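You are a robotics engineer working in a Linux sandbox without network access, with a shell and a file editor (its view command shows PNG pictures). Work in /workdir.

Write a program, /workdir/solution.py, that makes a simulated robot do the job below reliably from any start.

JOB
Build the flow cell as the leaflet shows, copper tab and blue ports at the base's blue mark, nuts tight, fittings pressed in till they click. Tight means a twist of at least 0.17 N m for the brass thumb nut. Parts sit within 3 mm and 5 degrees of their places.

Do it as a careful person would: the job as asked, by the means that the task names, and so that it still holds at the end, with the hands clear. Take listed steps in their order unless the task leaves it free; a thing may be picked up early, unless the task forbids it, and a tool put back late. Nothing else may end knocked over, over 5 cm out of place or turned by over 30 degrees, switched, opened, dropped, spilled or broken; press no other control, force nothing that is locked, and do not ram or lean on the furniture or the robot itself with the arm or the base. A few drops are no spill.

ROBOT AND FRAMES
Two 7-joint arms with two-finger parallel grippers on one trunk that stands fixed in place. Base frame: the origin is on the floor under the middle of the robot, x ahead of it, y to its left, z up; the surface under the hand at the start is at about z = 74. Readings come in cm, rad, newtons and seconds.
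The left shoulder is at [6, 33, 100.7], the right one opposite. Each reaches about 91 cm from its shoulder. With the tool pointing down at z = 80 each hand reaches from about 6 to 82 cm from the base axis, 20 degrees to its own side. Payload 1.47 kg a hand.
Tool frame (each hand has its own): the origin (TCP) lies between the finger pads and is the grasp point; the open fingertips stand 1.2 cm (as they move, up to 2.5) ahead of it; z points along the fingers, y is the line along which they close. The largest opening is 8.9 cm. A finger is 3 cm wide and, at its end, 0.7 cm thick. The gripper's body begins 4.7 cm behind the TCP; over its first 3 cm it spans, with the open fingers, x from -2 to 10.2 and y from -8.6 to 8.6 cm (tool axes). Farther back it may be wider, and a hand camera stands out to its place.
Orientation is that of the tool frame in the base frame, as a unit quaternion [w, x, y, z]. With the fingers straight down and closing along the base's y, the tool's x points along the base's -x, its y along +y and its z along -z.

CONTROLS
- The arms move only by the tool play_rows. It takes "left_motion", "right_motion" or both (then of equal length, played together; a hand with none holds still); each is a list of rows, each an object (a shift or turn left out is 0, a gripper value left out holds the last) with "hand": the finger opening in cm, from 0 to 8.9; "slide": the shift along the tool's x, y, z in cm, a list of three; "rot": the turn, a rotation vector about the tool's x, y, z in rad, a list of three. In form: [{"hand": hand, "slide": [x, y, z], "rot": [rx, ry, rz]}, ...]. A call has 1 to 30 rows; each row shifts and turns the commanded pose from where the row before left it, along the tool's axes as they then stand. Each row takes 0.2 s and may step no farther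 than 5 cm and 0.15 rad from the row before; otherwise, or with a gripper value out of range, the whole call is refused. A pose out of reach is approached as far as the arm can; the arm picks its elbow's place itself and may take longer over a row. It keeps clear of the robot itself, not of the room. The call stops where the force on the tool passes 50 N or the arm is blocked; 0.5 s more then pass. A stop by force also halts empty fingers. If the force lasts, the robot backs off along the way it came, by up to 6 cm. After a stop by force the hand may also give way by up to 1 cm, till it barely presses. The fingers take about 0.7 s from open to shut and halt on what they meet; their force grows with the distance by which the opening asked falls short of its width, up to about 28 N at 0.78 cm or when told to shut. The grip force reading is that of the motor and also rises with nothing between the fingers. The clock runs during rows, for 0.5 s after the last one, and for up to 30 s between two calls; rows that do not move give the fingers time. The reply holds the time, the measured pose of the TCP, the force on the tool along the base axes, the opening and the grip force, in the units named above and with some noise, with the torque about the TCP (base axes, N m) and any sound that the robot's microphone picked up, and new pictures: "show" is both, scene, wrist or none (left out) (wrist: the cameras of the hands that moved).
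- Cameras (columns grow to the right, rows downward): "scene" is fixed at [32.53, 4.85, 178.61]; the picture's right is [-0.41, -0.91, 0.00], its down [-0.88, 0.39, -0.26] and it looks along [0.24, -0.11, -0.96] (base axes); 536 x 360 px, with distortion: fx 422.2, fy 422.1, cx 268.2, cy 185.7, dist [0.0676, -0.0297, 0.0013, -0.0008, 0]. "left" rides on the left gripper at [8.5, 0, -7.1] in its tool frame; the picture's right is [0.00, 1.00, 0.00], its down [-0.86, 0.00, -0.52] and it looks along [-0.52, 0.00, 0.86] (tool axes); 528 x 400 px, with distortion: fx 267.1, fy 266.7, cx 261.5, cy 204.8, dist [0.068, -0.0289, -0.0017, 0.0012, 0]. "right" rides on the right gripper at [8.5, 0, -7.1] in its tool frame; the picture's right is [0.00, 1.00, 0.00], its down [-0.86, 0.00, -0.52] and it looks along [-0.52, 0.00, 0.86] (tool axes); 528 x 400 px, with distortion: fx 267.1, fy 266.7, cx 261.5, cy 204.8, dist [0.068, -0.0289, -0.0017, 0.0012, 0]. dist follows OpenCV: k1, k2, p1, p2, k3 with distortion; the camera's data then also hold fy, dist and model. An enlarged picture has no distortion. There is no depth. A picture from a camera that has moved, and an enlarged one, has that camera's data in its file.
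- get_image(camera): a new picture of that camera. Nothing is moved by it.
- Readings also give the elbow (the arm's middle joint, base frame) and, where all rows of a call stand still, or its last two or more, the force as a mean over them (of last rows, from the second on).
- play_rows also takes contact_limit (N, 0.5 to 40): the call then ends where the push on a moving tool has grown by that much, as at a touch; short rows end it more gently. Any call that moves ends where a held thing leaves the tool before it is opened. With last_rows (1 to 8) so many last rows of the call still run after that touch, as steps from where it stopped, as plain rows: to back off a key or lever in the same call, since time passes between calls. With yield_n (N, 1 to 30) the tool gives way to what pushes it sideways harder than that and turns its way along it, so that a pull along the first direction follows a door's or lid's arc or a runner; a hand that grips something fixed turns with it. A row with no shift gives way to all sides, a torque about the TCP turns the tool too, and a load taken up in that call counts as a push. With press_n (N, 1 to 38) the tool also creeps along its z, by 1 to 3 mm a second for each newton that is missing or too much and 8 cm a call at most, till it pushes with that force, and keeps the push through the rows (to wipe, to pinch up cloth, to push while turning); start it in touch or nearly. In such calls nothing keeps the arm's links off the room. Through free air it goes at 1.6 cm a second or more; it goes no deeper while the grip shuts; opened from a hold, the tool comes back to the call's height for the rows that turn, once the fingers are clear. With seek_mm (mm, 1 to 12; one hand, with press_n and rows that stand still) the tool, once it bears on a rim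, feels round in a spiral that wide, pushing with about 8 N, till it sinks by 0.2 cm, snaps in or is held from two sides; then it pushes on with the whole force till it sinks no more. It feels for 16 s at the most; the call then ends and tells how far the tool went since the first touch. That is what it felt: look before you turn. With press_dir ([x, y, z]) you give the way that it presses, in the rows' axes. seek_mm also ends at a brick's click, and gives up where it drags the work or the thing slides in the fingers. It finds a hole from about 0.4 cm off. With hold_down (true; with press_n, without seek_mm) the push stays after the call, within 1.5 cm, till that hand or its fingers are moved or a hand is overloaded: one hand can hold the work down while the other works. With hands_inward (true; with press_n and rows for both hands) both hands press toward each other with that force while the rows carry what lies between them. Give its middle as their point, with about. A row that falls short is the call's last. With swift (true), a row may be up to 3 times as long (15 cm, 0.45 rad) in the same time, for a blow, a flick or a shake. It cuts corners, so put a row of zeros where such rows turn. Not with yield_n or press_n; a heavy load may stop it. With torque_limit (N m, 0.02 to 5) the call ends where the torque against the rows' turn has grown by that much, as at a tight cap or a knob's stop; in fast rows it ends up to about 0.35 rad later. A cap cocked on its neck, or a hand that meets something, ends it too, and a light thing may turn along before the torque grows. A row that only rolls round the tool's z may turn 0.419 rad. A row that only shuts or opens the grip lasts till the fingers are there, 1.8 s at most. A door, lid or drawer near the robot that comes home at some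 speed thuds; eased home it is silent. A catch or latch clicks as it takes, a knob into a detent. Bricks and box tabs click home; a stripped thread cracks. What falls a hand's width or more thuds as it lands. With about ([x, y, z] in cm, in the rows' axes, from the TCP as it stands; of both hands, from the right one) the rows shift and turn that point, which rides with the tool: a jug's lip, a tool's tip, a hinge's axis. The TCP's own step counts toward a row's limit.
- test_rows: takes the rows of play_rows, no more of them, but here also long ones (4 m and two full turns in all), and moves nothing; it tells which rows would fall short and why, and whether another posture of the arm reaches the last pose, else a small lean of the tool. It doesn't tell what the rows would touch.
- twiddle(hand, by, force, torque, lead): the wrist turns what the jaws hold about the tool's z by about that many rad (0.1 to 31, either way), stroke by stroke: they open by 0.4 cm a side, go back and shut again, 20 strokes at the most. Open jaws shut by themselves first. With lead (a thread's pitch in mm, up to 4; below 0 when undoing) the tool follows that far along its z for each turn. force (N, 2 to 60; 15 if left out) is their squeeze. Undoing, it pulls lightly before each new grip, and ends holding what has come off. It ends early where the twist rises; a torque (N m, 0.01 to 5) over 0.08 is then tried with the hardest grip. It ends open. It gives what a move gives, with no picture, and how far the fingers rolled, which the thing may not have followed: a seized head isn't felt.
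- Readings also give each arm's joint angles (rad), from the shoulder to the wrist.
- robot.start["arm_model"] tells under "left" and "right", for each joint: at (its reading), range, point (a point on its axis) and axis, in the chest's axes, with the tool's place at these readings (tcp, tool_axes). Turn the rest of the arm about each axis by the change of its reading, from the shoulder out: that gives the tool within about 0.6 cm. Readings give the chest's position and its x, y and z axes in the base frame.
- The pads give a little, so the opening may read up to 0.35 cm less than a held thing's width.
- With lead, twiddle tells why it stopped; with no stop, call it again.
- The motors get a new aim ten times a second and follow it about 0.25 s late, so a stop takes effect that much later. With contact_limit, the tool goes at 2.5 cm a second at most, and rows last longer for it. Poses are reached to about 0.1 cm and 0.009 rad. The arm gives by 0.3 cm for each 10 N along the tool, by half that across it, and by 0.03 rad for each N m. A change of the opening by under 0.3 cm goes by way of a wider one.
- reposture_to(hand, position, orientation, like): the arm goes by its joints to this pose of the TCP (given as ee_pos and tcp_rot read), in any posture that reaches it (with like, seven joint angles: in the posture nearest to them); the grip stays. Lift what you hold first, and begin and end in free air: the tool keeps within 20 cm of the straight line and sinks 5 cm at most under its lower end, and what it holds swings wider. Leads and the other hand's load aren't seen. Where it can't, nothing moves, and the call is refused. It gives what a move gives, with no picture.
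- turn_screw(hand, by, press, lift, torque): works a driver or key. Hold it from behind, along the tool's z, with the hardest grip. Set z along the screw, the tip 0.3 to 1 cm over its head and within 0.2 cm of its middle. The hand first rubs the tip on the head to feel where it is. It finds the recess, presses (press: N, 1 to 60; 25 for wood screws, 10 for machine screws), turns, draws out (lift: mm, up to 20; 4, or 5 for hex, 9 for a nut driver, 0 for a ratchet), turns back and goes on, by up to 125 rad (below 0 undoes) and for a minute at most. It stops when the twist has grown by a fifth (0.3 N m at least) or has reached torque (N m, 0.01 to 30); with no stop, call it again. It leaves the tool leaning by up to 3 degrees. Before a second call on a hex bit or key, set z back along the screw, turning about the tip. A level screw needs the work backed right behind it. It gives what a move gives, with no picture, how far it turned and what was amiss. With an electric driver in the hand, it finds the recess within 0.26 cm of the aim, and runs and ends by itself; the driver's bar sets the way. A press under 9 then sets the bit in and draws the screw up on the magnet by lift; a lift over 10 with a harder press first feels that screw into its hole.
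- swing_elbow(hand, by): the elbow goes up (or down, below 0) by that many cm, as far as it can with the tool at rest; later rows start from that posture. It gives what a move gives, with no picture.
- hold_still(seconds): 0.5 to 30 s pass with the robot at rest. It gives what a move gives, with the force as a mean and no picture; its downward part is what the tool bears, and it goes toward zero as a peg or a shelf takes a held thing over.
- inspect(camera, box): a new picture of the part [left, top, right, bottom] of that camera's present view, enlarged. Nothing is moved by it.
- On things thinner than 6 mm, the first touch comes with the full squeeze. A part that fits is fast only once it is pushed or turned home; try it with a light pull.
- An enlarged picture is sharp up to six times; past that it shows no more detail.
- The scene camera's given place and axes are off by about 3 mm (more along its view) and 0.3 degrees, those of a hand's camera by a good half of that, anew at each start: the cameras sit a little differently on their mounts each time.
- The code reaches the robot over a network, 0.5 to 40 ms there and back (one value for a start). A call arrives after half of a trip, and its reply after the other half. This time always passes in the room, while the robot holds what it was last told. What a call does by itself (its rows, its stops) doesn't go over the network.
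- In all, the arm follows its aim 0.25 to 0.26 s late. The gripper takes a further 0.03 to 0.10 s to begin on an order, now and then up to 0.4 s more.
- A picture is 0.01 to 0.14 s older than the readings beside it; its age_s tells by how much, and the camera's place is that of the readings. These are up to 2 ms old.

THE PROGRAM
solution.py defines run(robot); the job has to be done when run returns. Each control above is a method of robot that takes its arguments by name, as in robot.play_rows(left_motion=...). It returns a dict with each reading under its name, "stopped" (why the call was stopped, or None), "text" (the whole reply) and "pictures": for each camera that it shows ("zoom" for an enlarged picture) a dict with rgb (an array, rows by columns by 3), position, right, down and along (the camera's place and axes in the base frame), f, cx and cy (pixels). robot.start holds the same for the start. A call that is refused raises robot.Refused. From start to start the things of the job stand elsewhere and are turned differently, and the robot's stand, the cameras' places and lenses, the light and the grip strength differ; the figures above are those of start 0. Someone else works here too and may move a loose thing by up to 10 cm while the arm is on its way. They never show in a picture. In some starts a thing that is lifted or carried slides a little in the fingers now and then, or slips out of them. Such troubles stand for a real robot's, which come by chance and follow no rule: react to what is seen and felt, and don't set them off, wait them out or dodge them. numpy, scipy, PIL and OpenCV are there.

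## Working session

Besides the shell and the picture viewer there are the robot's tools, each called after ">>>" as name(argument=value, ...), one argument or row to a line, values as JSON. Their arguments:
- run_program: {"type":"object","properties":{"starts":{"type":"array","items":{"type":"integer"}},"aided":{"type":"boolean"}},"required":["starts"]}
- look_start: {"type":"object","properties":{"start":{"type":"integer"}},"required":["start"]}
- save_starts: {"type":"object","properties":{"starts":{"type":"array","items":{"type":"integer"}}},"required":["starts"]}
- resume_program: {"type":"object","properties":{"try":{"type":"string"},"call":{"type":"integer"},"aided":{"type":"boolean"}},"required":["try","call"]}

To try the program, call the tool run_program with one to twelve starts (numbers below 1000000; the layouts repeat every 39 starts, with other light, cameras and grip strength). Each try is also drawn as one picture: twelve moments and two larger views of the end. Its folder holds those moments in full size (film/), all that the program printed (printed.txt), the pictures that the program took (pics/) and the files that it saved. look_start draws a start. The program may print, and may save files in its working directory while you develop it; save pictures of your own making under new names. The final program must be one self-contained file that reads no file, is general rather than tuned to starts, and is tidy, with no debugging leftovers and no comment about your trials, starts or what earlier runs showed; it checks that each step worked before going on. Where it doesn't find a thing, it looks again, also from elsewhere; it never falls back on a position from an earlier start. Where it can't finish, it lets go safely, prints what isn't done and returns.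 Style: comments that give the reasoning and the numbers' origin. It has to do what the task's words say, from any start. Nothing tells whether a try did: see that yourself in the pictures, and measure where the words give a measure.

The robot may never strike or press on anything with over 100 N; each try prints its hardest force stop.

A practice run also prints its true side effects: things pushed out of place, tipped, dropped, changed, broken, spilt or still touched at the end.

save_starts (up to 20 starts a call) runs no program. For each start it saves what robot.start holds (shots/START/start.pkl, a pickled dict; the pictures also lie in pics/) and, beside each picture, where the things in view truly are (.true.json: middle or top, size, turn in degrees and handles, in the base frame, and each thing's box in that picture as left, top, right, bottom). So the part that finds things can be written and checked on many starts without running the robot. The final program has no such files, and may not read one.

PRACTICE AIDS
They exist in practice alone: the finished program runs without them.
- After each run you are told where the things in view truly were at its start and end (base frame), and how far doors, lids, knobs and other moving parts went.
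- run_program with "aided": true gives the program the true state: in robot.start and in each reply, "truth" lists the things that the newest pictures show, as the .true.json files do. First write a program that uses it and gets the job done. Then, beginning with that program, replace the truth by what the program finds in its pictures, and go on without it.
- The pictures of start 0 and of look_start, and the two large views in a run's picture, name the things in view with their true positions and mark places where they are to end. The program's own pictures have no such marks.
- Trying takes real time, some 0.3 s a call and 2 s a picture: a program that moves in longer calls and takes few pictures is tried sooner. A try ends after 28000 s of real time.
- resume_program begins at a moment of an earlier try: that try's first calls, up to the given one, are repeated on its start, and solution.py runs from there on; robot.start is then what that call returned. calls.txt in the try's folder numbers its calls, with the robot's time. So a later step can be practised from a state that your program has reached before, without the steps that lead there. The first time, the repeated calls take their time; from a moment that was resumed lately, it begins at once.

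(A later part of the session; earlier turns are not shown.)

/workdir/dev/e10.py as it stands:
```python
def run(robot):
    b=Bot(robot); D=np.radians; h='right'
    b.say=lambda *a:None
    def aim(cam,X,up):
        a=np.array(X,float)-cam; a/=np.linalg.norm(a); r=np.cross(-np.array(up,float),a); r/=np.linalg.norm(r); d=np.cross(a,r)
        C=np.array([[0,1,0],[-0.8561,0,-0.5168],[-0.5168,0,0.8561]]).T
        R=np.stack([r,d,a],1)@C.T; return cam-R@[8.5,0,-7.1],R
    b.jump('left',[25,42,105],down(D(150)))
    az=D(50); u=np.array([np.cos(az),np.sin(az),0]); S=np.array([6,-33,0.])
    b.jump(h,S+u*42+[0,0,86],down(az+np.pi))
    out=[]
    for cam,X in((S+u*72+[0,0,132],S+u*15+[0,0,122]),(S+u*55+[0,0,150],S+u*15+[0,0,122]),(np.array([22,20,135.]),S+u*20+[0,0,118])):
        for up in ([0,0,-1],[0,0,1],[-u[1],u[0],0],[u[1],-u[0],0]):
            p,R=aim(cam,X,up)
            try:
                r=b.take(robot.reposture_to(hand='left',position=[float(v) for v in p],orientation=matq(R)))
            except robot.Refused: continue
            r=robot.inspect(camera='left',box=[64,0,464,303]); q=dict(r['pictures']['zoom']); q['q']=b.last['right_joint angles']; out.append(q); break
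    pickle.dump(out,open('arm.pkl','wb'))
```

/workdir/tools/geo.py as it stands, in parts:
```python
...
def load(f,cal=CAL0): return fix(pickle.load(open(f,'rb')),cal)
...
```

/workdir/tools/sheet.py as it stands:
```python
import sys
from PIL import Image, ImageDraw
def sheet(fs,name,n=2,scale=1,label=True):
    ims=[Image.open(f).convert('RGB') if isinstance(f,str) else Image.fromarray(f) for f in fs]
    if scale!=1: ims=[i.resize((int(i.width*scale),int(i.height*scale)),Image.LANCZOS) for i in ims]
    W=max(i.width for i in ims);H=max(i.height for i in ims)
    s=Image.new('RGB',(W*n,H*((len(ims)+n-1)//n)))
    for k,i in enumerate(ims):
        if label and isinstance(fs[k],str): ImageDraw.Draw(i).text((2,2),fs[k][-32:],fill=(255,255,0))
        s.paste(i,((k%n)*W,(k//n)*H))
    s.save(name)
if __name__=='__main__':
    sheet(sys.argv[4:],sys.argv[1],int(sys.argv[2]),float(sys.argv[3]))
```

View /tmp/a.png

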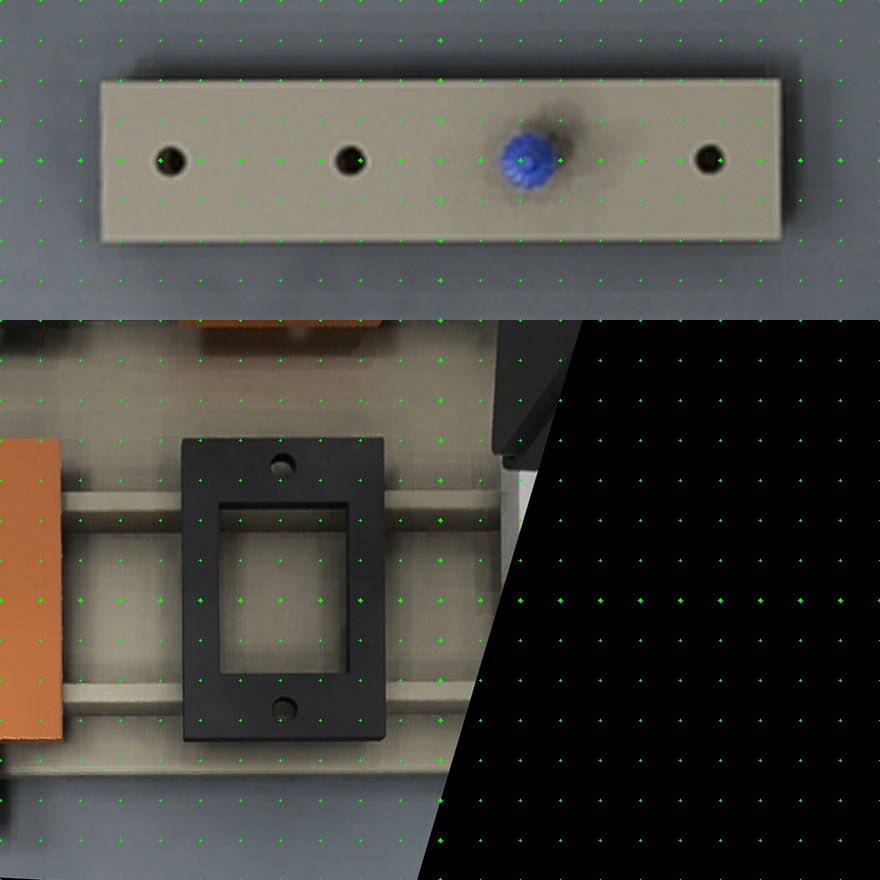

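```bash
mkdir -p /workdir/src; cd /workdir; cat > src/p1_shapes.py <<'E'
"""Builds the flow cell that the leaflet shows.

The right hand does the assembly; the left hand only brings parts that the right one cannot
reach.  Parts are found by fitting models of their edges to the hand cameras' pictures: roughly
in a survey from above, exactly from close by before each grasp, and once more in the fingers.
Lengths are in cm, angles in rad, forces in N; poses are 4 x 4 matrices in the base frame.
"""
import itertools

import cv2
import numpy as np
from scipy import fft, ndimage
from scipy.spatial.transform import Rotation

TABLE = 74.0
DEG = np.pi / 180


class Trouble(Exception):
    """A step did not work out; the text says what was seen or felt."""


# ---------------------------------------------------------------------------------------------
# Poses
# ---------------------------------------------------------------------------------------------

def pose(x=0.0, y=0.0, z=0.0, yaw=0.0):
    c, s = np.cos(yaw), np.sin(yaw)
    return np.array([[c, -s, 0, x], [s, c, 0, y], [0, 0, 1, z], [0, 0, 0, 1.0]])


def step(shift=(0, 0, 0), turn=(0, 0, 0)):
    """The pose made of a shift and a rotation vector."""
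    T = pose(*shift)
    T[:3, :3] = cv2.Rodrigues(np.asarray(turn, float))[0]
    return T


def inverse(T):
    return np.linalg.inv(T)


def place(T, points):
    return np.asarray(points, float) @ T[:3, :3].T + T[:3, 3]


def difference(A, B):
    """Shift and rotation vector that lead from pose A to pose B, in A's axes."""
    D = inverse(A) @ B
    return np.r_[D[:3, 3], Rotation.from_matrix(D[:3, :3]).as_rotvec()]


def heading(T):
    return np.arctan2(T[1, 0], T[0, 0])


def tilt(T):
    return np.arccos(np.clip(T[2, 2], -1, 1))


def apart(A, B):
    """Distance of two poses as seen from above."""
    return np.linalg.norm(A[:2, 3] - B[:2, 3])


def raised(T, dz):
    return pose(z=dz) @ T


def wrap(angle, period=2 * np.pi):
    return (angle + period / 2) % period - period / 2


# ---------------------------------------------------------------------------------------------
# Shapes.  All sizes were measured in enlarged hand-camera pictures.  A shape's origin is the
# middle of its foot; x runs along its length, from the blue end to the red end.
# ---------------------------------------------------------------------------------------------

UP = np.array([0, 0, 1.0])


def rectangle(length, width, x=0.0):
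    a, b = length / 2, width / 2
    return [(x - a, -b), (x + a, -b), (x + a, b), (x - a, b)]


def circle(radius, x=0.0, y=0.0, corners=16):
    angles = np.arange(corners) * 2 * np.pi / corners
    reach = radius / np.cos(np.pi / corners)  # so that the sides' middles lie on the circle
    return np.c_[x + reach * np.cos(angles), y + reach * np.sin(angles)]


class Shape:
    """The edges that a camera can see of a thing, and the blocks that it fills."""

    def __init__(self):
        self.edges = np.zeros((0, 4, 3))  # point, direction and the normals of its two faces
        self.posts = []                   # x, y, bottom z and radius, top z and radius
        self.blocks = []                  # pose of the middle, half sizes, radius of the corners

    def rim(self, corners, z, face=1, spacing=0.3):
        """The edge of a top (face=1) or bottom face; corners go anticlockwise round the solid."""
        corners = np.c_[corners, np.full(len(corners), z)]
        for a, b in zip(corners, np.roll(corners, -1, axis=0)):
            length = np.linalg.norm(b - a)
            along, count = (b - a) / length, max(1, int(length / spacing))
            rows = [[a + (b - a) * (i + 0.5) / count, along, face * UP, np.cross(along, UP)]
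                    for i in range(count)]
            self.edges = np.r_[self.edges, rows]
        return self

    def hole(self, corners, z):
        return self.rim(corners[::-1], z)

    def block(self, middle, size, rounded=0.0):
        self.blocks.append((pose(*middle), np.array(size) / 2, rounded))
        return self

    def slab(self, length, width, bottom, top, x=0.0, spacing=0.3):
        corners = rectangle(length, width, x)
        self.rim(corners, top, 1, spacing).rim(corners, bottom, -1, 2 * spacing)
        return self.block((x, 0, (bottom + top) / 2), (length, width, top - bottom))

    def post(self, x, y, bottom, top, radius, top_radius=None, corners=16):
        top_radius = top_radius or radius
        self.posts.append((x, y, bottom, radius, top, top_radius))
        self.rim(circle(top_radius, x, y, corners), top)
        return self.block((x, y, (bottom + top) / 2), (2 * radius, 2 * radius, top - bottom), radius)

    def blocks_at(self, T):
        return [(T @ B, half, rounded) for B, half, rounded in self.blocks]

    def seen_from(self, eye):
        """Points and directions of the edges that face an eye (given in the shape's frame)."""
        points, along = self.edges[:, 0], self.edges[:, 1]
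        facing = np.einsum('nfk,nk->nf', self.edges[:, 2:], eye - points).max(axis=1) > 0
        points, along = [points[facing]], [along[facing]]
        for x, y, z0, r0, z1, r1 in self.posts:
            bearing = np.arctan2(eye[1] - y, eye[0] - x)
            spread = np.arccos(min(1, r0 / (np.hypot(eye[0] - x, eye[1] - y) + 1e-9)))
            share = np.arange(0.15, z1 - z0, 0.3)[:, None] / (z1 - z0)
            for side in (bearing - spread, bearing + spread):
                out = np.array([np.cos(side), np.sin(side), 0])
                a, b = [x, y, z0] + r0 * out, [x, y, z1] + r1 * out
                points.append(a + share * (b - a))
                along.append(np.tile((b - a) / np.linalg.norm(b - a), (len(share), 1)))
        return np.concatenate(points), np.concatenate(along)


PLATE, WINDOW = (7.4, 5.0), (4.2, 3.2)
PINS = [(-3.0, 0.0), (3.0, 0.0)]
RODS = [(-4.6, -3.0), (4.6, 3.0), (4.6, -3.0), (-4.6, 3.0)]  # crosswise, to clamp evenly
PORTS = [('red', 1.45, -1.5), ('red', 1.45, 1.5), ('blue', -1.45, -1.5), ('blue', -1.45, 1.5)]
BASE_TOP, PAD_TOP, PIN_TOP, ROD_TOP = 1.6, 2.0, 6.6, 8.3
BODY = (0.9, 2.4, 0.66)  # a fitting's knurled body: bottom, top, radius; the spigot is below it
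HOLDER_TOP, HOLDER_HOLES = 1.6, (-6.75, -2.25, 2.25, 6.75)
RAIL_TOP = 1.5


def plate_shape(thickness, window=False, tab=0):
    shape = Shape().slab(*PLATE, 0, thickness)
    for x, y in PINS:
        shape.hole(circle(0.31, x, y, 10), thickness)
    if window:
        shape.hole(rectangle(*WINDOW), thickness)
    if tab:
        shape.slab(2.4, 1.6, 0, thickness, x=tab * 4.9)
    return shape


def base_shape():
    shape = Shape().slab(12.0, 8.4, 0, BASE_TOP).slab(*PLATE, BASE_TOP, PAD_TOP)
    for x, y in RODS:
        shape.post(x, y, BASE_TOP, ROD_TOP, 0.3, corners=8)
    for x, y in PINS:
        shape.post(x, y, PAD_TOP, PIN_TOP - 0.4, 0.25, corners=4)
    return shape


def end_plate_shape():
    half = [(-6, -4.2), (-3.5, -4.2), (-3.5, -2.7), (3.5, -2.7), (3.5, -4.2), (6, -4.2)]
    corners = half + [(-x, -y) for x, y in half]
    shape = Shape().rim(corners, 1.4).rim(corners, 0, -1, 0.6).block((0, 0, 0.7), (12, 5.4, 1.4))
    for x in (-4.75, 4.75):
        shape.block((x, 0, 0.7), (2.5, 8.4, 1.4))
    for x, y in RODS:
        shape.hole(circle(0.37, x, y, 10), 1.4)
    for _, x, y in PORTS:
        shape.hole(circle(1.04, x, y), 1.4).hole(circle(0.525, x, y, 10), 1.4)
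    return shape


def nut_shape():
    shape = Shape().post(0, 0, 0, 1.6, 1.23, corners=32).rim(circle(1.23, corners=24), 0, -1)
    return shape.hole(circle(0.33, corners=24), 1.6)


def fitting_shape():
    bottom, top, radius = BODY
    shape = Shape().post(0, 0, bottom, top, radius).rim(circle(radius), bottom, -1)
    shape.post(0, 0, 0, bottom, 0.3, corners=4).rim(circle(0.3, corners=12), 0, -1)
    return shape.post(0, 0, 2.9, 3.6, 0.28, 0.17).block((0, 0, 2.65), (0.4, 0.4, 0.5), 0.2)


def holder_shape():
    shape = Shape().slab(17.0, 4.0, 0, HOLDER_TOP)
    for x in HOLDER_HOLES:
        shape.hole(circle(0.37, x, 0, 8), HOLDER_TOP)
    return shape


def slot_shape():
    """The piece of the ribbed board under one plate: two rails on a thin sheet."""
    shape = Shape().block((0, 0, 0.25), (10.4, 8.4, 0.5))
    for x in (-2.4, 2.4):
        shape.block((x, 0, RAIL_TOP / 2), (0.4, 8.4, RAIL_TOP))
    return shape


def leaflet_shape(lean=37 * DEG, width=42.0, height=33.0):
    """A board that leans back from its foot, which runs along y."""
    sheet = Shape().rim(rectangle(height, width, height / 2), 0, 1, 0.7)
    sheet.block((height / 2, 0, -0.4), (height, width, 0.8))
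    T = step(turn=(0, lean - np.pi / 2, 0))
    sheet.edges, sheet.blocks = sheet.edges @ T[:3, :3].T, sheet.blocks_at(T)
    return sheet


class Kind:
    """A sort of thing: its shape, its height, the width by which it is held, and after what
    turn about the vertical it is the same again (0 for round things)."""

    def __init__(self, name, shape, height, width=None, period=np.pi):
        self.name, self.shape, self.height = name, shape, height
        self.width, self.period = width, period


BASE = Kind('base', base_shape(), BASE_TOP)
COPPER = Kind('copper cathode', plate_shape(0.3, tab=-1), 0.3, 5.0, 2 * np.pi)
ANODE = Kind('titanium anode', plate_shape(0.3, tab=1), 0.3, 5.0, 2 * np.pi)
GASKET = Kind('gasket', plate_shape(0.3, window=True), 0.3, 5.0)
MEMBRANE = Kind('membrane', plate_shape(0.3, window=True), 0.3, 5.0)
FRAME = Kind('flow frame', plate_shape(0.8, window=True), 0.8, 5.0)
BLANK = Kind('plate', plate_shape(0.3), 0.3)  # what all five have in common
FELT = Kind('felt pad', Shape().slab(4.0, 3.0, 0, 1.0, spacing=0.15), 1.0, 3.0)
END_PLATE = Kind('end plate', end_plate_shape(), 1.4, 5.4, 2 * np.pi)
NUT = Kind('thumb nut', nut_shape(), 1.6, 2.45, 0)
FITTINGS = {colour: Kind(colour + ' fitting', fitting_shape(), 3.6, 1.27, 0)
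            for colour in ('red', 'blue')}
HOLDER = Kind('fitting holder', holder_shape(), HOLDER_TOP)
SLOT = Kind('place on the parts board', slot_shape(), RAIL_TOP)
LEAFLET = Kind('leaflet', leaflet_shape(), 0.0, period=2 * np.pi)
WALL = Kind('wall', Shape().block((0, -20, 40), (400, 40, 200)), 0.0)
PLATES = (COPPER, ANODE, GASKET, MEMBRANE, FRAME)

# Steps 2 to 12 of the leaflet, each with the height of its foot over the base's foot.
LAYERS = [(COPPER, 2.0), (GASKET, 2.3), (FELT, 2.3), (FRAME, 2.6), (GASKET, 3.39),
          (MEMBRANE, 3.68), (GASKET, 3.98), (FRAME, 4.27), (GASKET, 5.06), (ANODE, 5.35),
          (END_PLATE, 5.63)]
CELL_TOP = LAYERS[-1][1] + END_PLATE.height


class Thing:
    def __init__(self, kind, T, score=1.0):
        self.kind, self.T, self.score = kind, T, score

    def blocks(self):
        return self.kind.shape.blocks_at(self.T)

    def middle(self):
        return place(self.T, (0, 0, self.kind.height / 2))


# ---------------------------------------------------------------------------------------------
# The gripper, in its tool frame (measured in pictures from the other hand's camera)
# ---------------------------------------------------------------------------------------------

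def finger_tip(opening):
    """How far the fingertips stand ahead of the TCP."""
    return float(np.interp(opening, [0, 1.2, 2.5, 5, 7, 8.9], [2.45, 2.5, 2.5, 2.28, 1.87, 1.22]))


def finger_shape(opening):
    """Each finger is a pad plate with a rib on its back, and two links that lead to the body."""
    a, tip, shape = opening / 2, finger_tip(opening), Shape()
    for side in (-1, 1):
        shape.block((0, side * (a + 0.35), tip - 1.95), (3.0, 0.7, 3.9))
        shape.block((0, side * (a + 0.98), tip - 2.4), (1.5, 0.56, 3.0))
        shape.block((0, side * (a + 1.0), tip - 5.2), (2.8, 1.8, 2.8))
        shape.block((0, side * (a + 3.1), tip - 7.3), (1.4, 3.2, 4.0))
    return shape
E
cat > src/p2_vision.py <<'E'


# ---------------------------------------------------------------------------------------------
# Pictures and the fitting of shapes to them
# ---------------------------------------------------------------------------------------------

def sample(image, pixels):
    """Bilinear values of an image at an array of (column, row) pairs; 0 outside."""
    grid = np.asarray(pixels, np.float32).reshape(-1, np.shape(pixels)[-2], 2)
    values = cv2.remap(image, grid, None, cv2.INTER_LINEAR)
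    return values.reshape(np.shape(pixels)[:-1] + image.shape[2:])


def edge_field(image):
    """The squared colour gradient as a vector of doubled angle, so that polarity drops out."""
    gx = cv2.Sobel(image, cv2.CV_32F, 1, 0, scale=1 / 8)
    gy = cv2.Sobel(image, cv2.CV_32F, 0, 1, scale=1 / 8)
    return np.dstack([(gx * gx - gy * gy).mean(axis=2), (2 * gx * gy).mean(axis=2)])


def is_hidden(points, eye, blocks):
    """Which points have a block between them and the eye."""
    hidden = np.zeros(len(points), bool)
    for B, half, rounded in blocks:
        # Shrunk a little, so that a block does not hide its own edges.
        half = half - 0.04 - 0.3 * rounded * np.array([1, 1, 0])
        start = (points - B[:3, 3]) @ B[:3, :3]
        ray = (eye - points) @ B[:3, :3] + 1e-9
        a, b = (-half - start) / ray, (half - start) / ray
        enter, leave = np.minimum(a, b).max(axis=1), np.maximum(a, b).min(axis=1)
        hidden |= (enter < leave) & (leave > 0) & (enter < 1)
    return hidden


class View:
    """An enlarged (and hence undistorted) picture of a hand camera."""

    def __init__(self, picture, mount, hand_blocks):
        self.rgb = cv2.GaussianBlur(picture['rgb'].astype(np.float32), (0, 0), 0.7)
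        self.field = edge_field(self.rgb)
        self.f, self.centre = picture['f'], np.array([picture['cx'], picture['cy']])
        self.size = np.array(self.rgb.shape[1::-1])
        self.given = pose(*picture['position'])
        self.given[:3, :3] = np.array([picture[k] for k in ('right', 'down', 'along')]).T
        self.hand_blocks = hand_blocks
        self.set_mount(mount)

    def set_mount(self, mount):
        """mount: how the camera really sits, relative to the pose that comes with the picture."""
        self.T = self.given @ mount
        self.eye = self.T[:3, 3]

    def local(self, points):
        return (np.asarray(points, float) - self.eye) @ self.T[:3, :3]

    def pixels(self, points):
        X = self.local(points)
        return self.centre + self.f * X[..., :2] / np.maximum(X[..., 2:], 1e-3)

    def on_level(self, pixels, z):
        """Where the rays through some pixels meet the level z."""
        xy = (np.asarray(pixels, float) - self.centre) / self.f
        rays = np.concatenate([xy, np.ones_like(xy[..., :1])], axis=-1) @ self.T[:3, :3].T
        return self.eye + rays * (z - self.eye[2]) / rays[..., 2:]

    def frames(self, points, margin=3):
        pixels = self.pixels(points)
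        return ((pixels >= margin) & (pixels < self.size - margin)).all(axis=-1)

    def shows(self, points, blocks=()):
        points = np.atleast_2d(points)
        return self.frames(points) & ~is_hidden(points, self.eye, self.hand_blocks + list(blocks))

    def colour(self, points, blocks=()):
        """The median colour at those points that are in view, or None."""
        points = points[self.shows(points, blocks)]
        return np.median(sample(self.rgb, self.pixels(points)), axis=0) if len(points) else None


class Probe:
    """The edge strength along the normals of a shape's visible edges, in one picture, and how far
    each edge moves along its normal when the shape or the camera moves."""

    def __init__(self, view, shape, T, blocks, spread):
        points, along = shape.seen_from(place(inverse(T), view.eye))
        keep = view.shows(place(T, points), shape.blocks_at(T) + list(blocks))
        self.count = int(keep.sum())
        if not self.count:
            return
        points, along = points[keep], along[keep] @ T[:3, :3].T
        world = place(T, points)
        pixels = view.pixels(world)
        normal = (view.pixels(world + 0.01 * along) - pixels) @ [[0, 1], [-1, 0]]
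        normal /= np.linalg.norm(normal, axis=1, keepdims=True) + 1e-9
        X = view.local(world)
        self.scale = view.f / X[:, 2]  # pixels per cm
        slope = self.scale[:, None] * np.c_[normal, -(normal * X[:, :2]).sum(axis=1) / X[:, 2]]
        own = slope @ view.T[:3, :3].T @ T[:3, :3]
        self.by_pose = np.c_[own, np.cross(points, own)]
        self.by_mount = -np.c_[slope, np.cross(X, slope)]
        self.blur = np.linalg.norm(self.by_pose * spread, axis=1).mean()
        reach = int(min(2.5 * self.blur + 4, 150))
        self.offsets = np.arange(-reach, reach + 1.0)
        field = sample(view.field, pixels[:, None] + self.offsets[:, None] * normal[:, None])
        doubled = np.c_[normal[:, 0] ** 2 - normal[:, 1] ** 2, 2 * normal.prod(axis=1)]
        strength = np.sqrt(np.maximum((field * doubled[:, None]).sum(axis=2), 0))
        before, here, after = strength[:, :-2], strength[:, 1:-1], strength[:, 2:]
        self.offsets = self.offsets[1:-1]
        # Grain makes gradients of up to about 1 level a pixel; from 5 on an edge counts in full.
        self.peaks = np.where((here > before) & (here >= after), np.clip((here - 1) / 4, 0, 1), 0)
        self.exact = self.offsets + 0.5 * (after - before) / np.maximum(2 * here - before - after, 1e-6)

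    def reward(self, moves):
        """How well the edges would be met after each of these changes of the pose."""
        width = 0.25 * self.blur + 0.7
        kernel = -0.5 * (np.arange(-int(3 * width), int(3 * width) + 1) / width) ** 2
        near = np.exp(ndimage.grey_dilation(np.log(self.peaks + 1e-6), structure=kernel[None]))
        index = np.rint(self.by_pose @ moves.T - self.offsets[0]).astype(int)
        return np.take_along_axis(near, np.clip(index, 0, near.shape[1] - 1), axis=1).sum(axis=0)

    def matches(self):
        """Each edge's distance to the picture's edge that goes with it, and the trust in that."""
        width = np.maximum(0.035 * self.scale, 1.0)[:, None]
        trust = self.peaks * np.exp(-0.5 * (self.exact / width) ** 2)
        best = trust.argmax(axis=1)[:, None]
        return (np.take_along_axis(a, best, axis=1)[:, 0] for a in (self.exact, trust))


def level_spread(shift, turn):
    """The uncertainty of a pose that is known to be level at a known height."""
    return np.array([shift, shift, 0, 0, 0, turn])


def probes_of(views, shape, T, blocks, spread):
    probes = [Probe(view, shape, T, blocks, spread) for view in views]
    return [probe for probe in probes if probe.count >= 8]


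def fit(views, shape, T, spread, blocks=()):
    """The pose near T at which a shape's edges best meet those in the pictures, and the share of
    its visible edges that is found there.  spread: how far T may be off, as three shifts and
    three turns in its own axes.  blocks: other things that may hide it."""
    spread = np.asarray(spread, float)
    draws = np.r_[np.zeros((1, 6)), np.random.default_rng(0).normal(size=(1500, 6))]
    moved = np.zeros(6)
    for shrink in 0.5 ** np.arange(6):  # a random search that narrows round by round
        probes = probes_of(views, shape, T, blocks, shrink * spread)
        if not probes:
            return T, 0.0
        moves = draws * spread * shrink
        reward = sum(p.reward(moves) for p in probes) / sum(p.count for p in probes)
        best = moves[np.argmax(reward - 0.003 * (((moved + moves) / (spread + 1e-9)) ** 2).sum(axis=1))]
        T, moved = T @ step(best[:3], best[3:]), moved + best
        if max(p.blur for p in probes) < 1.5:
            break
    for _ in range(3):  # least squares for the last fraction of a pixel
        probes = probes_of(views, shape, T, blocks, np.zeros(6))
        if not probes:
            return T, 0.0
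        miss, trust = map(np.concatenate, zip(*(p.matches() for p in probes)))
        J = np.concatenate([p.by_pose for p in probes]) * spread
        # Neighbouring samples share their errors, so about ten of them count as one.
        change = spread * np.linalg.solve(J.T @ (J * trust[:, None]) + 10 * np.eye(6),
                                          J.T @ (miss * trust) - 10 * moved / (spread + 1e-9))
        T, moved = T @ step(change[:3], change[3:]), moved + change
    return T, float(trust.mean())


def fit_mount(views, shape, T, mount):
    """Fits a level thing's pose and the camera's mount together, from views of several sides."""
    # Each view alone tells where the thing seems to be; the mount has to explain the differences.
    seeming = [fit([view], shape, T, [0.25, 0.25, 0.15, 0, 0, 0.02])[0] for view in views]
    prior = np.r_[level_spread(1.0, 0.1), [0.15] * 3, [0.003] * 3]
    moved = np.r_[np.zeros(6), difference(np.eye(4), mount)]
    for turn in range(5):
        rows, misses, trusts = [], [], []
        for view, S in zip(views, seeming):
            at = S if turn == 0 else T
            for probe in probes_of([view], shape, at, (), np.zeros(6)):
                miss, trust = probe.matches()
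                rows.append(np.c_[probe.by_pose, probe.by_mount] * prior)
                misses.append(miss + probe.by_pose @ difference(T, at))
                trusts.append(trust)
        J, miss, trust = map(np.concatenate, (rows, misses, trusts))
        change = prior * np.linalg.solve(J.T @ (J * trust[:, None]) + 10 * np.eye(12),
                                         J.T @ (miss * trust) - 10 * moved / (prior + 1e-9))
        moved += change
        T, mount = T @ step(change[:3], change[3:6]), mount @ step(change[6:9], change[9:])
        for view in views:
            view.set_mount(mount)
    return T, mount, float(trust.mean())


class TopView:
    """The edges of several pictures, laid over each other on one level and seen from above.
    What lies on that level adds up; what lies above or below it is smeared out."""

    CELL = 0.14

    def __init__(self, views, z, region):
        self.corner, self.z = np.array(region[::2], float), z
        x, y = np.meshgrid(np.arange(region[0], region[1], self.CELL),
                           np.arange(region[2], region[3], self.CELL))
        grid = np.dstack([x, y, np.full_like(x, z)])
        total, count = np.zeros(x.shape, complex), np.zeros(x.shape)
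        for view in views:
            valid = view.frames(grid, margin=4)
            field = edge_field(sample(view.rgb, view.pixels(grid))) @ [1, 1j]
            total += valid * field / (np.abs(field) + 4.0 ** 2)  # saturates from 4 levels a cell
            count += valid
        self.shape = x.shape
        self.padded = [fft.next_fast_len(n + 160) for n in x.shape]
        self.spectrum = fft.fft2((total / np.maximum(count, 1)).astype(np.complex64), self.padded)

    def search(self, edges, yaws, least, apart_by):
        """Poses (best first) at which these edges meet the pictures' with a score over least."""
        best, best_yaw = np.full(self.shape, -1.0), np.zeros(self.shape)
        for yaw in yaws:
            R = pose(yaw=yaw)[:2, :2]
            cells = np.rint(edges[:, 0, :2] @ R.T / self.CELL).astype(int)
            template = np.zeros(self.padded, np.complex64)
            np.add.at(template, (cells[:, 1], cells[:, 0]), -(edges[:, 1, :2] @ R.T @ [1, 1j]) ** 2)
            score = fft.ifft2(self.spectrum * fft.fft2(template).conj()).real / len(edges)
            score = score[:self.shape[0], :self.shape[1]]
            best_yaw[score > best] = yaw
            best = np.maximum(best, score)
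        peaks = (best > least) & (best == ndimage.maximum_filter(best, int(2 * apart_by / self.CELL)))
        found = sorted(zip(best[peaks], *np.nonzero(peaks)), reverse=True)
        return [(pose(*(self.corner + self.CELL * np.array([col, row])), self.z, best_yaw[row, col]), score)
                for score, row, col in found]


def candidates(views, kind, foot, region, least=0.3):
    """Rough poses of things of one kind that stand level with their foot at a given height."""
    edges = kind.shape.edges
    edges = edges[(np.abs(edges[:, 0, 2] - kind.height - 0.2) < 0.25) & (edges[:, 2, 2] > 0)]
    size = np.linalg.norm(edges[:, 0, :2], axis=1)
    yaws = np.arange(0, np.pi, 0.28 / size.max()) if kind.period else [0.0]
    found = TopView(views, foot + kind.height, region).search(edges, yaws, least, 0.5 * size.max())
    return [(raised(T, -kind.height), score) for T, score in found]
E
cat > tools/off.py <<'E'
import pickle,json,glob,time,sys
sys.path.insert(0,'/workdir/tools')
for f in sorted(glob.glob('/workdir/src/p*.py')): exec(compile(open(f).read(),f,'exec'))
from sheet import sheet
np.set_printoptions(precision=3,suppress=True,linewidth=170)
def toolT(t): 
    T=np.eye(4); T[:3,3]=t[0]; T[:3,:3]=t[1]; return T
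def mk(p,w=8.9,mount=np.eye(4)):
    return View(p,mount,finger_shape(p.get('width',w)).blocks_at(toolT(p['tcp'])) if 'tcp' in p else [])
def survey_views(i):
    s=[p for p in pickle.load(open(f'/workdir/data/survey{i}.pkl','rb')) if 'dist' not in p]
    tr={}
    for p in pickle.load(open(f'/workdir/data/survey{i}.pkl','rb')):
        for t in p['truth'] or []: tr[(t['name'],round(t['centre'][0]),round(t['centre'][1]))]=t
    return [mk(p) for p in s],list(tr.values())
def draw(view,things,scale=1,blocks=()):
    im=cv2.resize(np.clip(view.rgb,0,255).astype(np.uint8),None,fx=scale,fy=scale,interpolation=cv2.INTER_CUBIC)
    for shape,T in things:
        pts,_=shape.seen_from(place(inverse(T),view.eye)); w=place(T,pts); k=view.shows(w,shape.blocks_at(T)+list(blocks))
        for u in (view.pixels(w[k])+0.5)*scale-0.5: cv2.circle(im,(int(u[0]*16),int(u[1]*16)),14,(0,255,0),-1,cv2.LINE_AA,4)
    return im
REGION=(26,100,-64,32)
E
cat > /tmp/f.py <<'E'
exec(open('/workdir/tools/off.py').read())
for i in (0,5,12,13):
    V,tr=survey_views(i)
    for kind,foot in((BASE,74),(END_PLATE,74),(HOLDER,74),(BLANK,75.5),(FELT,74),(NUT,74)):
        t=time.time(); c=candidates(V,kind,foot,REGION,0.2); t1=time.time()
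        out=[]
        for T,s in c[:{BLANK:12,NUT:6}.get(kind,3)]:
            T2,q=fit(V,kind.shape,T,level_spread(0.2,0.04 if kind.period else 0)); out.append(f'({T2[0,3]:.1f},{T2[1,3]:.1f},{heading(T2)/DEG:.0f}) {s:.2f}/{q:.2f}')
        print(i,kind.name,f'{t1-t:.1f}s {time.time()-t1:.1f}s',' '.join(out))
E
python /tmp/f.py
```

```text
0 base 4.5s 1.0s (58.4,-12.2,15) 0.84/0.72 (38.0,-22.3,92) 0.56/0.27 (82.4,-25.2,88) 0.45/0.29
0 end plate 4.1s 0.5s (38.0,-22.3,92) 0.94/0.86 (58.4,-12.2,15) 0.45/0.40 (82.4,-26.3,89) 0.23/0.30
0 fitting holder 5.0s 0.4s (71.1,-29.3,90) 0.90/0.76 (65.1,2.3,4) 0.41/0.45 (54.9,6.5,93) 0.40/0.36
0 plate 3.0s 0.8s (69.8,2.1,3) 0.97/0.92 (58.9,9.4,3) 0.93/0.89 (48.9,0.8,3) 0.90/0.74 (68.8,18.0,3) 0.89/0.79 (48.1,16.7,3) 0.88/0.87 (58.4,17.3,3) 0.77/0.72 (69.2,10.0,3) 0.74/0.76 (58.5,-12.2,15) 0.73/0.72 (59.4,1.4,3) 0.70/0.73 (48.5,8.8,3) 0.70/0.79 (82.4,-25.7,91) 0.51/0.40 (69.1,12.9,3) 0.50/0.51
0 felt pad 2.1s 0.2s (59.3,5.5,5) 0.79/0.61 (70.1,2.0,2) 0.78/0.50 (59.5,1.2,2) 0.77/0.54
0 thumb nut 0.9s 0.4s (55.8,-39.2,0) 0.95/0.82 (53.5,-22.4,0) 0.92/0.80 (45.7,-13.3,0) 0.92/0.77 (64.1,-25.3,0) 0.87/0.74 (39.8,-23.7,0) 0.75/0.46 (36.5,-23.8,0) 0.72/0.45
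5 base 4.4s 1.0s (51.8,-10.1,166) 0.70/0.55 (64.6,9.2,86) 0.44/0.26 (44.2,20.7,86) 0.43/0.21
5 end plate 4.3s 0.5s (50.8,-25.0,68) 0.67/0.54 (51.7,-10.1,167) 0.33/0.35 (43.6,11.1,86) 0.21/0.29
5 fitting holder 4.9s 0.4s (71.5,-28.7,90) 0.87/0.58 (60.3,12.0,86) 0.45/0.43 (49.9,12.8,86) 0.45/0.43
5 plate 3.1s 0.8s (44.4,24.1,176) 0.93/0.84 (54.3,15.3,176) 0.89/0.75 (64.1,6.6,176) 0.84/0.64 (43.2,8.0,176) 0.83/0.67 (54.8,23.3,176) 0.70/0.79 (43.8,16.0,176) 0.67/0.79 (64.7,14.6,176) 0.65/0.74 (65.3,22.7,176) 0.62/0.73 (53.7,7.2,176) 0.61/0.65 (51.7,-10.2,167) 0.56/0.60 (47.5,23.9,176) 0.47/0.48 (42.0,24.2,176) 0.45/0.41
5 felt pad 1.8s 0.2s (44.3,20.3,176) 0.80/0.63 (65.2,19.0,176) 0.79/0.52 (64.2,6.8,176) 0.77/0.50
5 thumb nut 1.0s 0.4s (63.9,-36.8,0) 0.89/0.79 (61.3,-22.3,0) 0.71/0.54 (70.3,-13.6,0) 0.68/0.53 (60.6,-31.9,0) 0.63/0.55 (49.0,-25.6,0) 0.60/0.44 (51.9,-26.7,0) 0.58/0.42
12 base 4.3s 1.0s (62.2,-20.8,89) 0.81/0.58 (45.1,-23.7,112) 0.46/0.22 (57.5,9.4,12) 0.41/0.21
12 end plate 4.4s 0.6s (45.1,-23.7,112) 0.87/0.69 (62.2,-20.8,89) 0.43/0.39 (57.8,7.2,103) 0.23/0.28
12 fitting holder 3.9s 0.2s (76.3,-40.0,90) 0.95/0.84 (63.1,20.7,0) 0.50/0.37 (78.9,15.6,1) 0.45/0.34
12 plate 2.7s 0.8s (70.7,-2.7,13) 0.92/0.91 (50.3,-7.3,13) 0.89/0.75 (58.7,2.8,13) 0.87/0.90 (67.1,12.9,13) 0.82/0.85 (46.8,8.3,13) 0.81/0.88 (56.9,10.6,13) 0.73/0.76 (62.3,-20.8,89) 0.69/0.73 (68.8,5.1,13) 0.68/0.82 (48.6,0.5,13) 0.65/0.83 (60.5,-5.0,13) 0.65/0.76 (68.2,8.0,12) 0.49/0.52 (85.6,-1.2,1) 0.45/0.55
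12 felt pad 1.2s 0.1s (71.1,-2.7,13) 0.88/0.53 (58.7,2.8,13) 0.84/0.59 (47.8,4.5,13) 0.83/0.78
12 thumb nut 0.7s 0.2s (67.1,-37.3,0) 0.94/0.79 (82.5,-44.0,0) 0.93/0.83 (63.0,-32.5,0) 0.91/0.84 (68.9,-30.4,0) 0.91/0.84 (43.2,-23.2,0) 0.72/0.43 (44.1,-25.4,0) 0.64/0.40
13 base 3.6s 0.6s (61.2,-10.8,26) 0.85/0.71 (39.8,-16.7,83) 0.55/0.25 (49.1,8.9,80) 0.44/0.23
13 end plate 3.3s 0.6s (39.8,-16.7,83) 0.93/0.81 (61.2,-10.8,26) 0.43/0.37 (82.9,-24.2,92) 0.23/0.28
13 fitting holder 4.9s 0.4s (67.2,-29.5,87) 0.90/0.79 (65.8,8.7,80) 0.48/0.49 (55.6,10.6,79) 0.44/0.40
13 plate 3.1s 0.8s (69.0,2.8,169) 0.94/0.79 (48.4,6.6,169) 0.93/0.78 (60.1,12.5,170) 0.89/0.88 (51.4,22.3,169) 0.88/0.85 (71.8,18.5,169) 0.84/0.81 (61.6,20.4,169) 0.74/0.74 (61.2,-10.9,26) 0.68/0.71 (58.7,4.7,170) 0.66/0.62 (49.9,14.4,169) 0.65/0.75 (70.3,10.7,170) 0.61/0.73 (54.3,21.7,170) 0.48/0.41 (83.6,-0.0,1) 0.47/0.60
13 felt pad 2.0s 0.1s (71.3,14.8,170) 0.83/0.65 (69.1,2.9,170) 0.82/0.48 (59.6,8.7,170) 0.82/0.66
13 thumb nut 0.8s 0.3s (56.7,-44.4,0) 0.93/0.73 (57.9,-33.9,0) 0.91/0.78 (60.7,-23.5,0) 0.89/0.73 (51.3,-25.8,0) 0.88/0.75 (38.3,-15.2,0) 0.74/0.44 (38.0,-18.0,0) 0.69/0.46
```

```bash
cd /workdir; cat > /tmp/f.py <<'E'
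exec(open('/workdir/tools/off.py').read())
CAL0=step([-0.107,0.084,-0.099],[-0.375e-3,-0.923e-3,0.353e-3])
V,tr=survey_views(0)
for v in V: v.set_mount(CAL0)
best=[]
for lean in (33,35,37,39,41):
  for w in (41,42,42.5,43,44):
    sh=leaflet_shape(lean*DEG,w); T,q=fit(V,sh,pose(79.3,-11.3,74.3,-1*DEG),[0.5,1,0.3,0,0,0.02]); best.append((q,lean,w,T))
best.sort(key=lambda a:-a[0]); 
for b in best[:4]: print(b[:3],b[3][:3,3],heading(b[3])/DEG)
q,lean,w,T=best[0]
sheet([draw(v,[(leaflet_shape(lean*DEG,w),T)]) for v in V[2:4]],'/tmp/a.png',2,1)
E
python /tmp/f.py
```

```text
(0.9398663145914978, 33, 42) [ 79.588 -11.142  74.504] -1.2026800052594333
(0.937512892546268, 33, 41) [ 79.592 -11.645  74.453] -1.2223823933131268
(0.9239633980812789, 35, 41) [ 79.591 -11.637  74.454] -1.2201489600057747
(0.9192792980295973, 35, 42) [ 79.605 -11.14   74.446] -1.226460876413577
```

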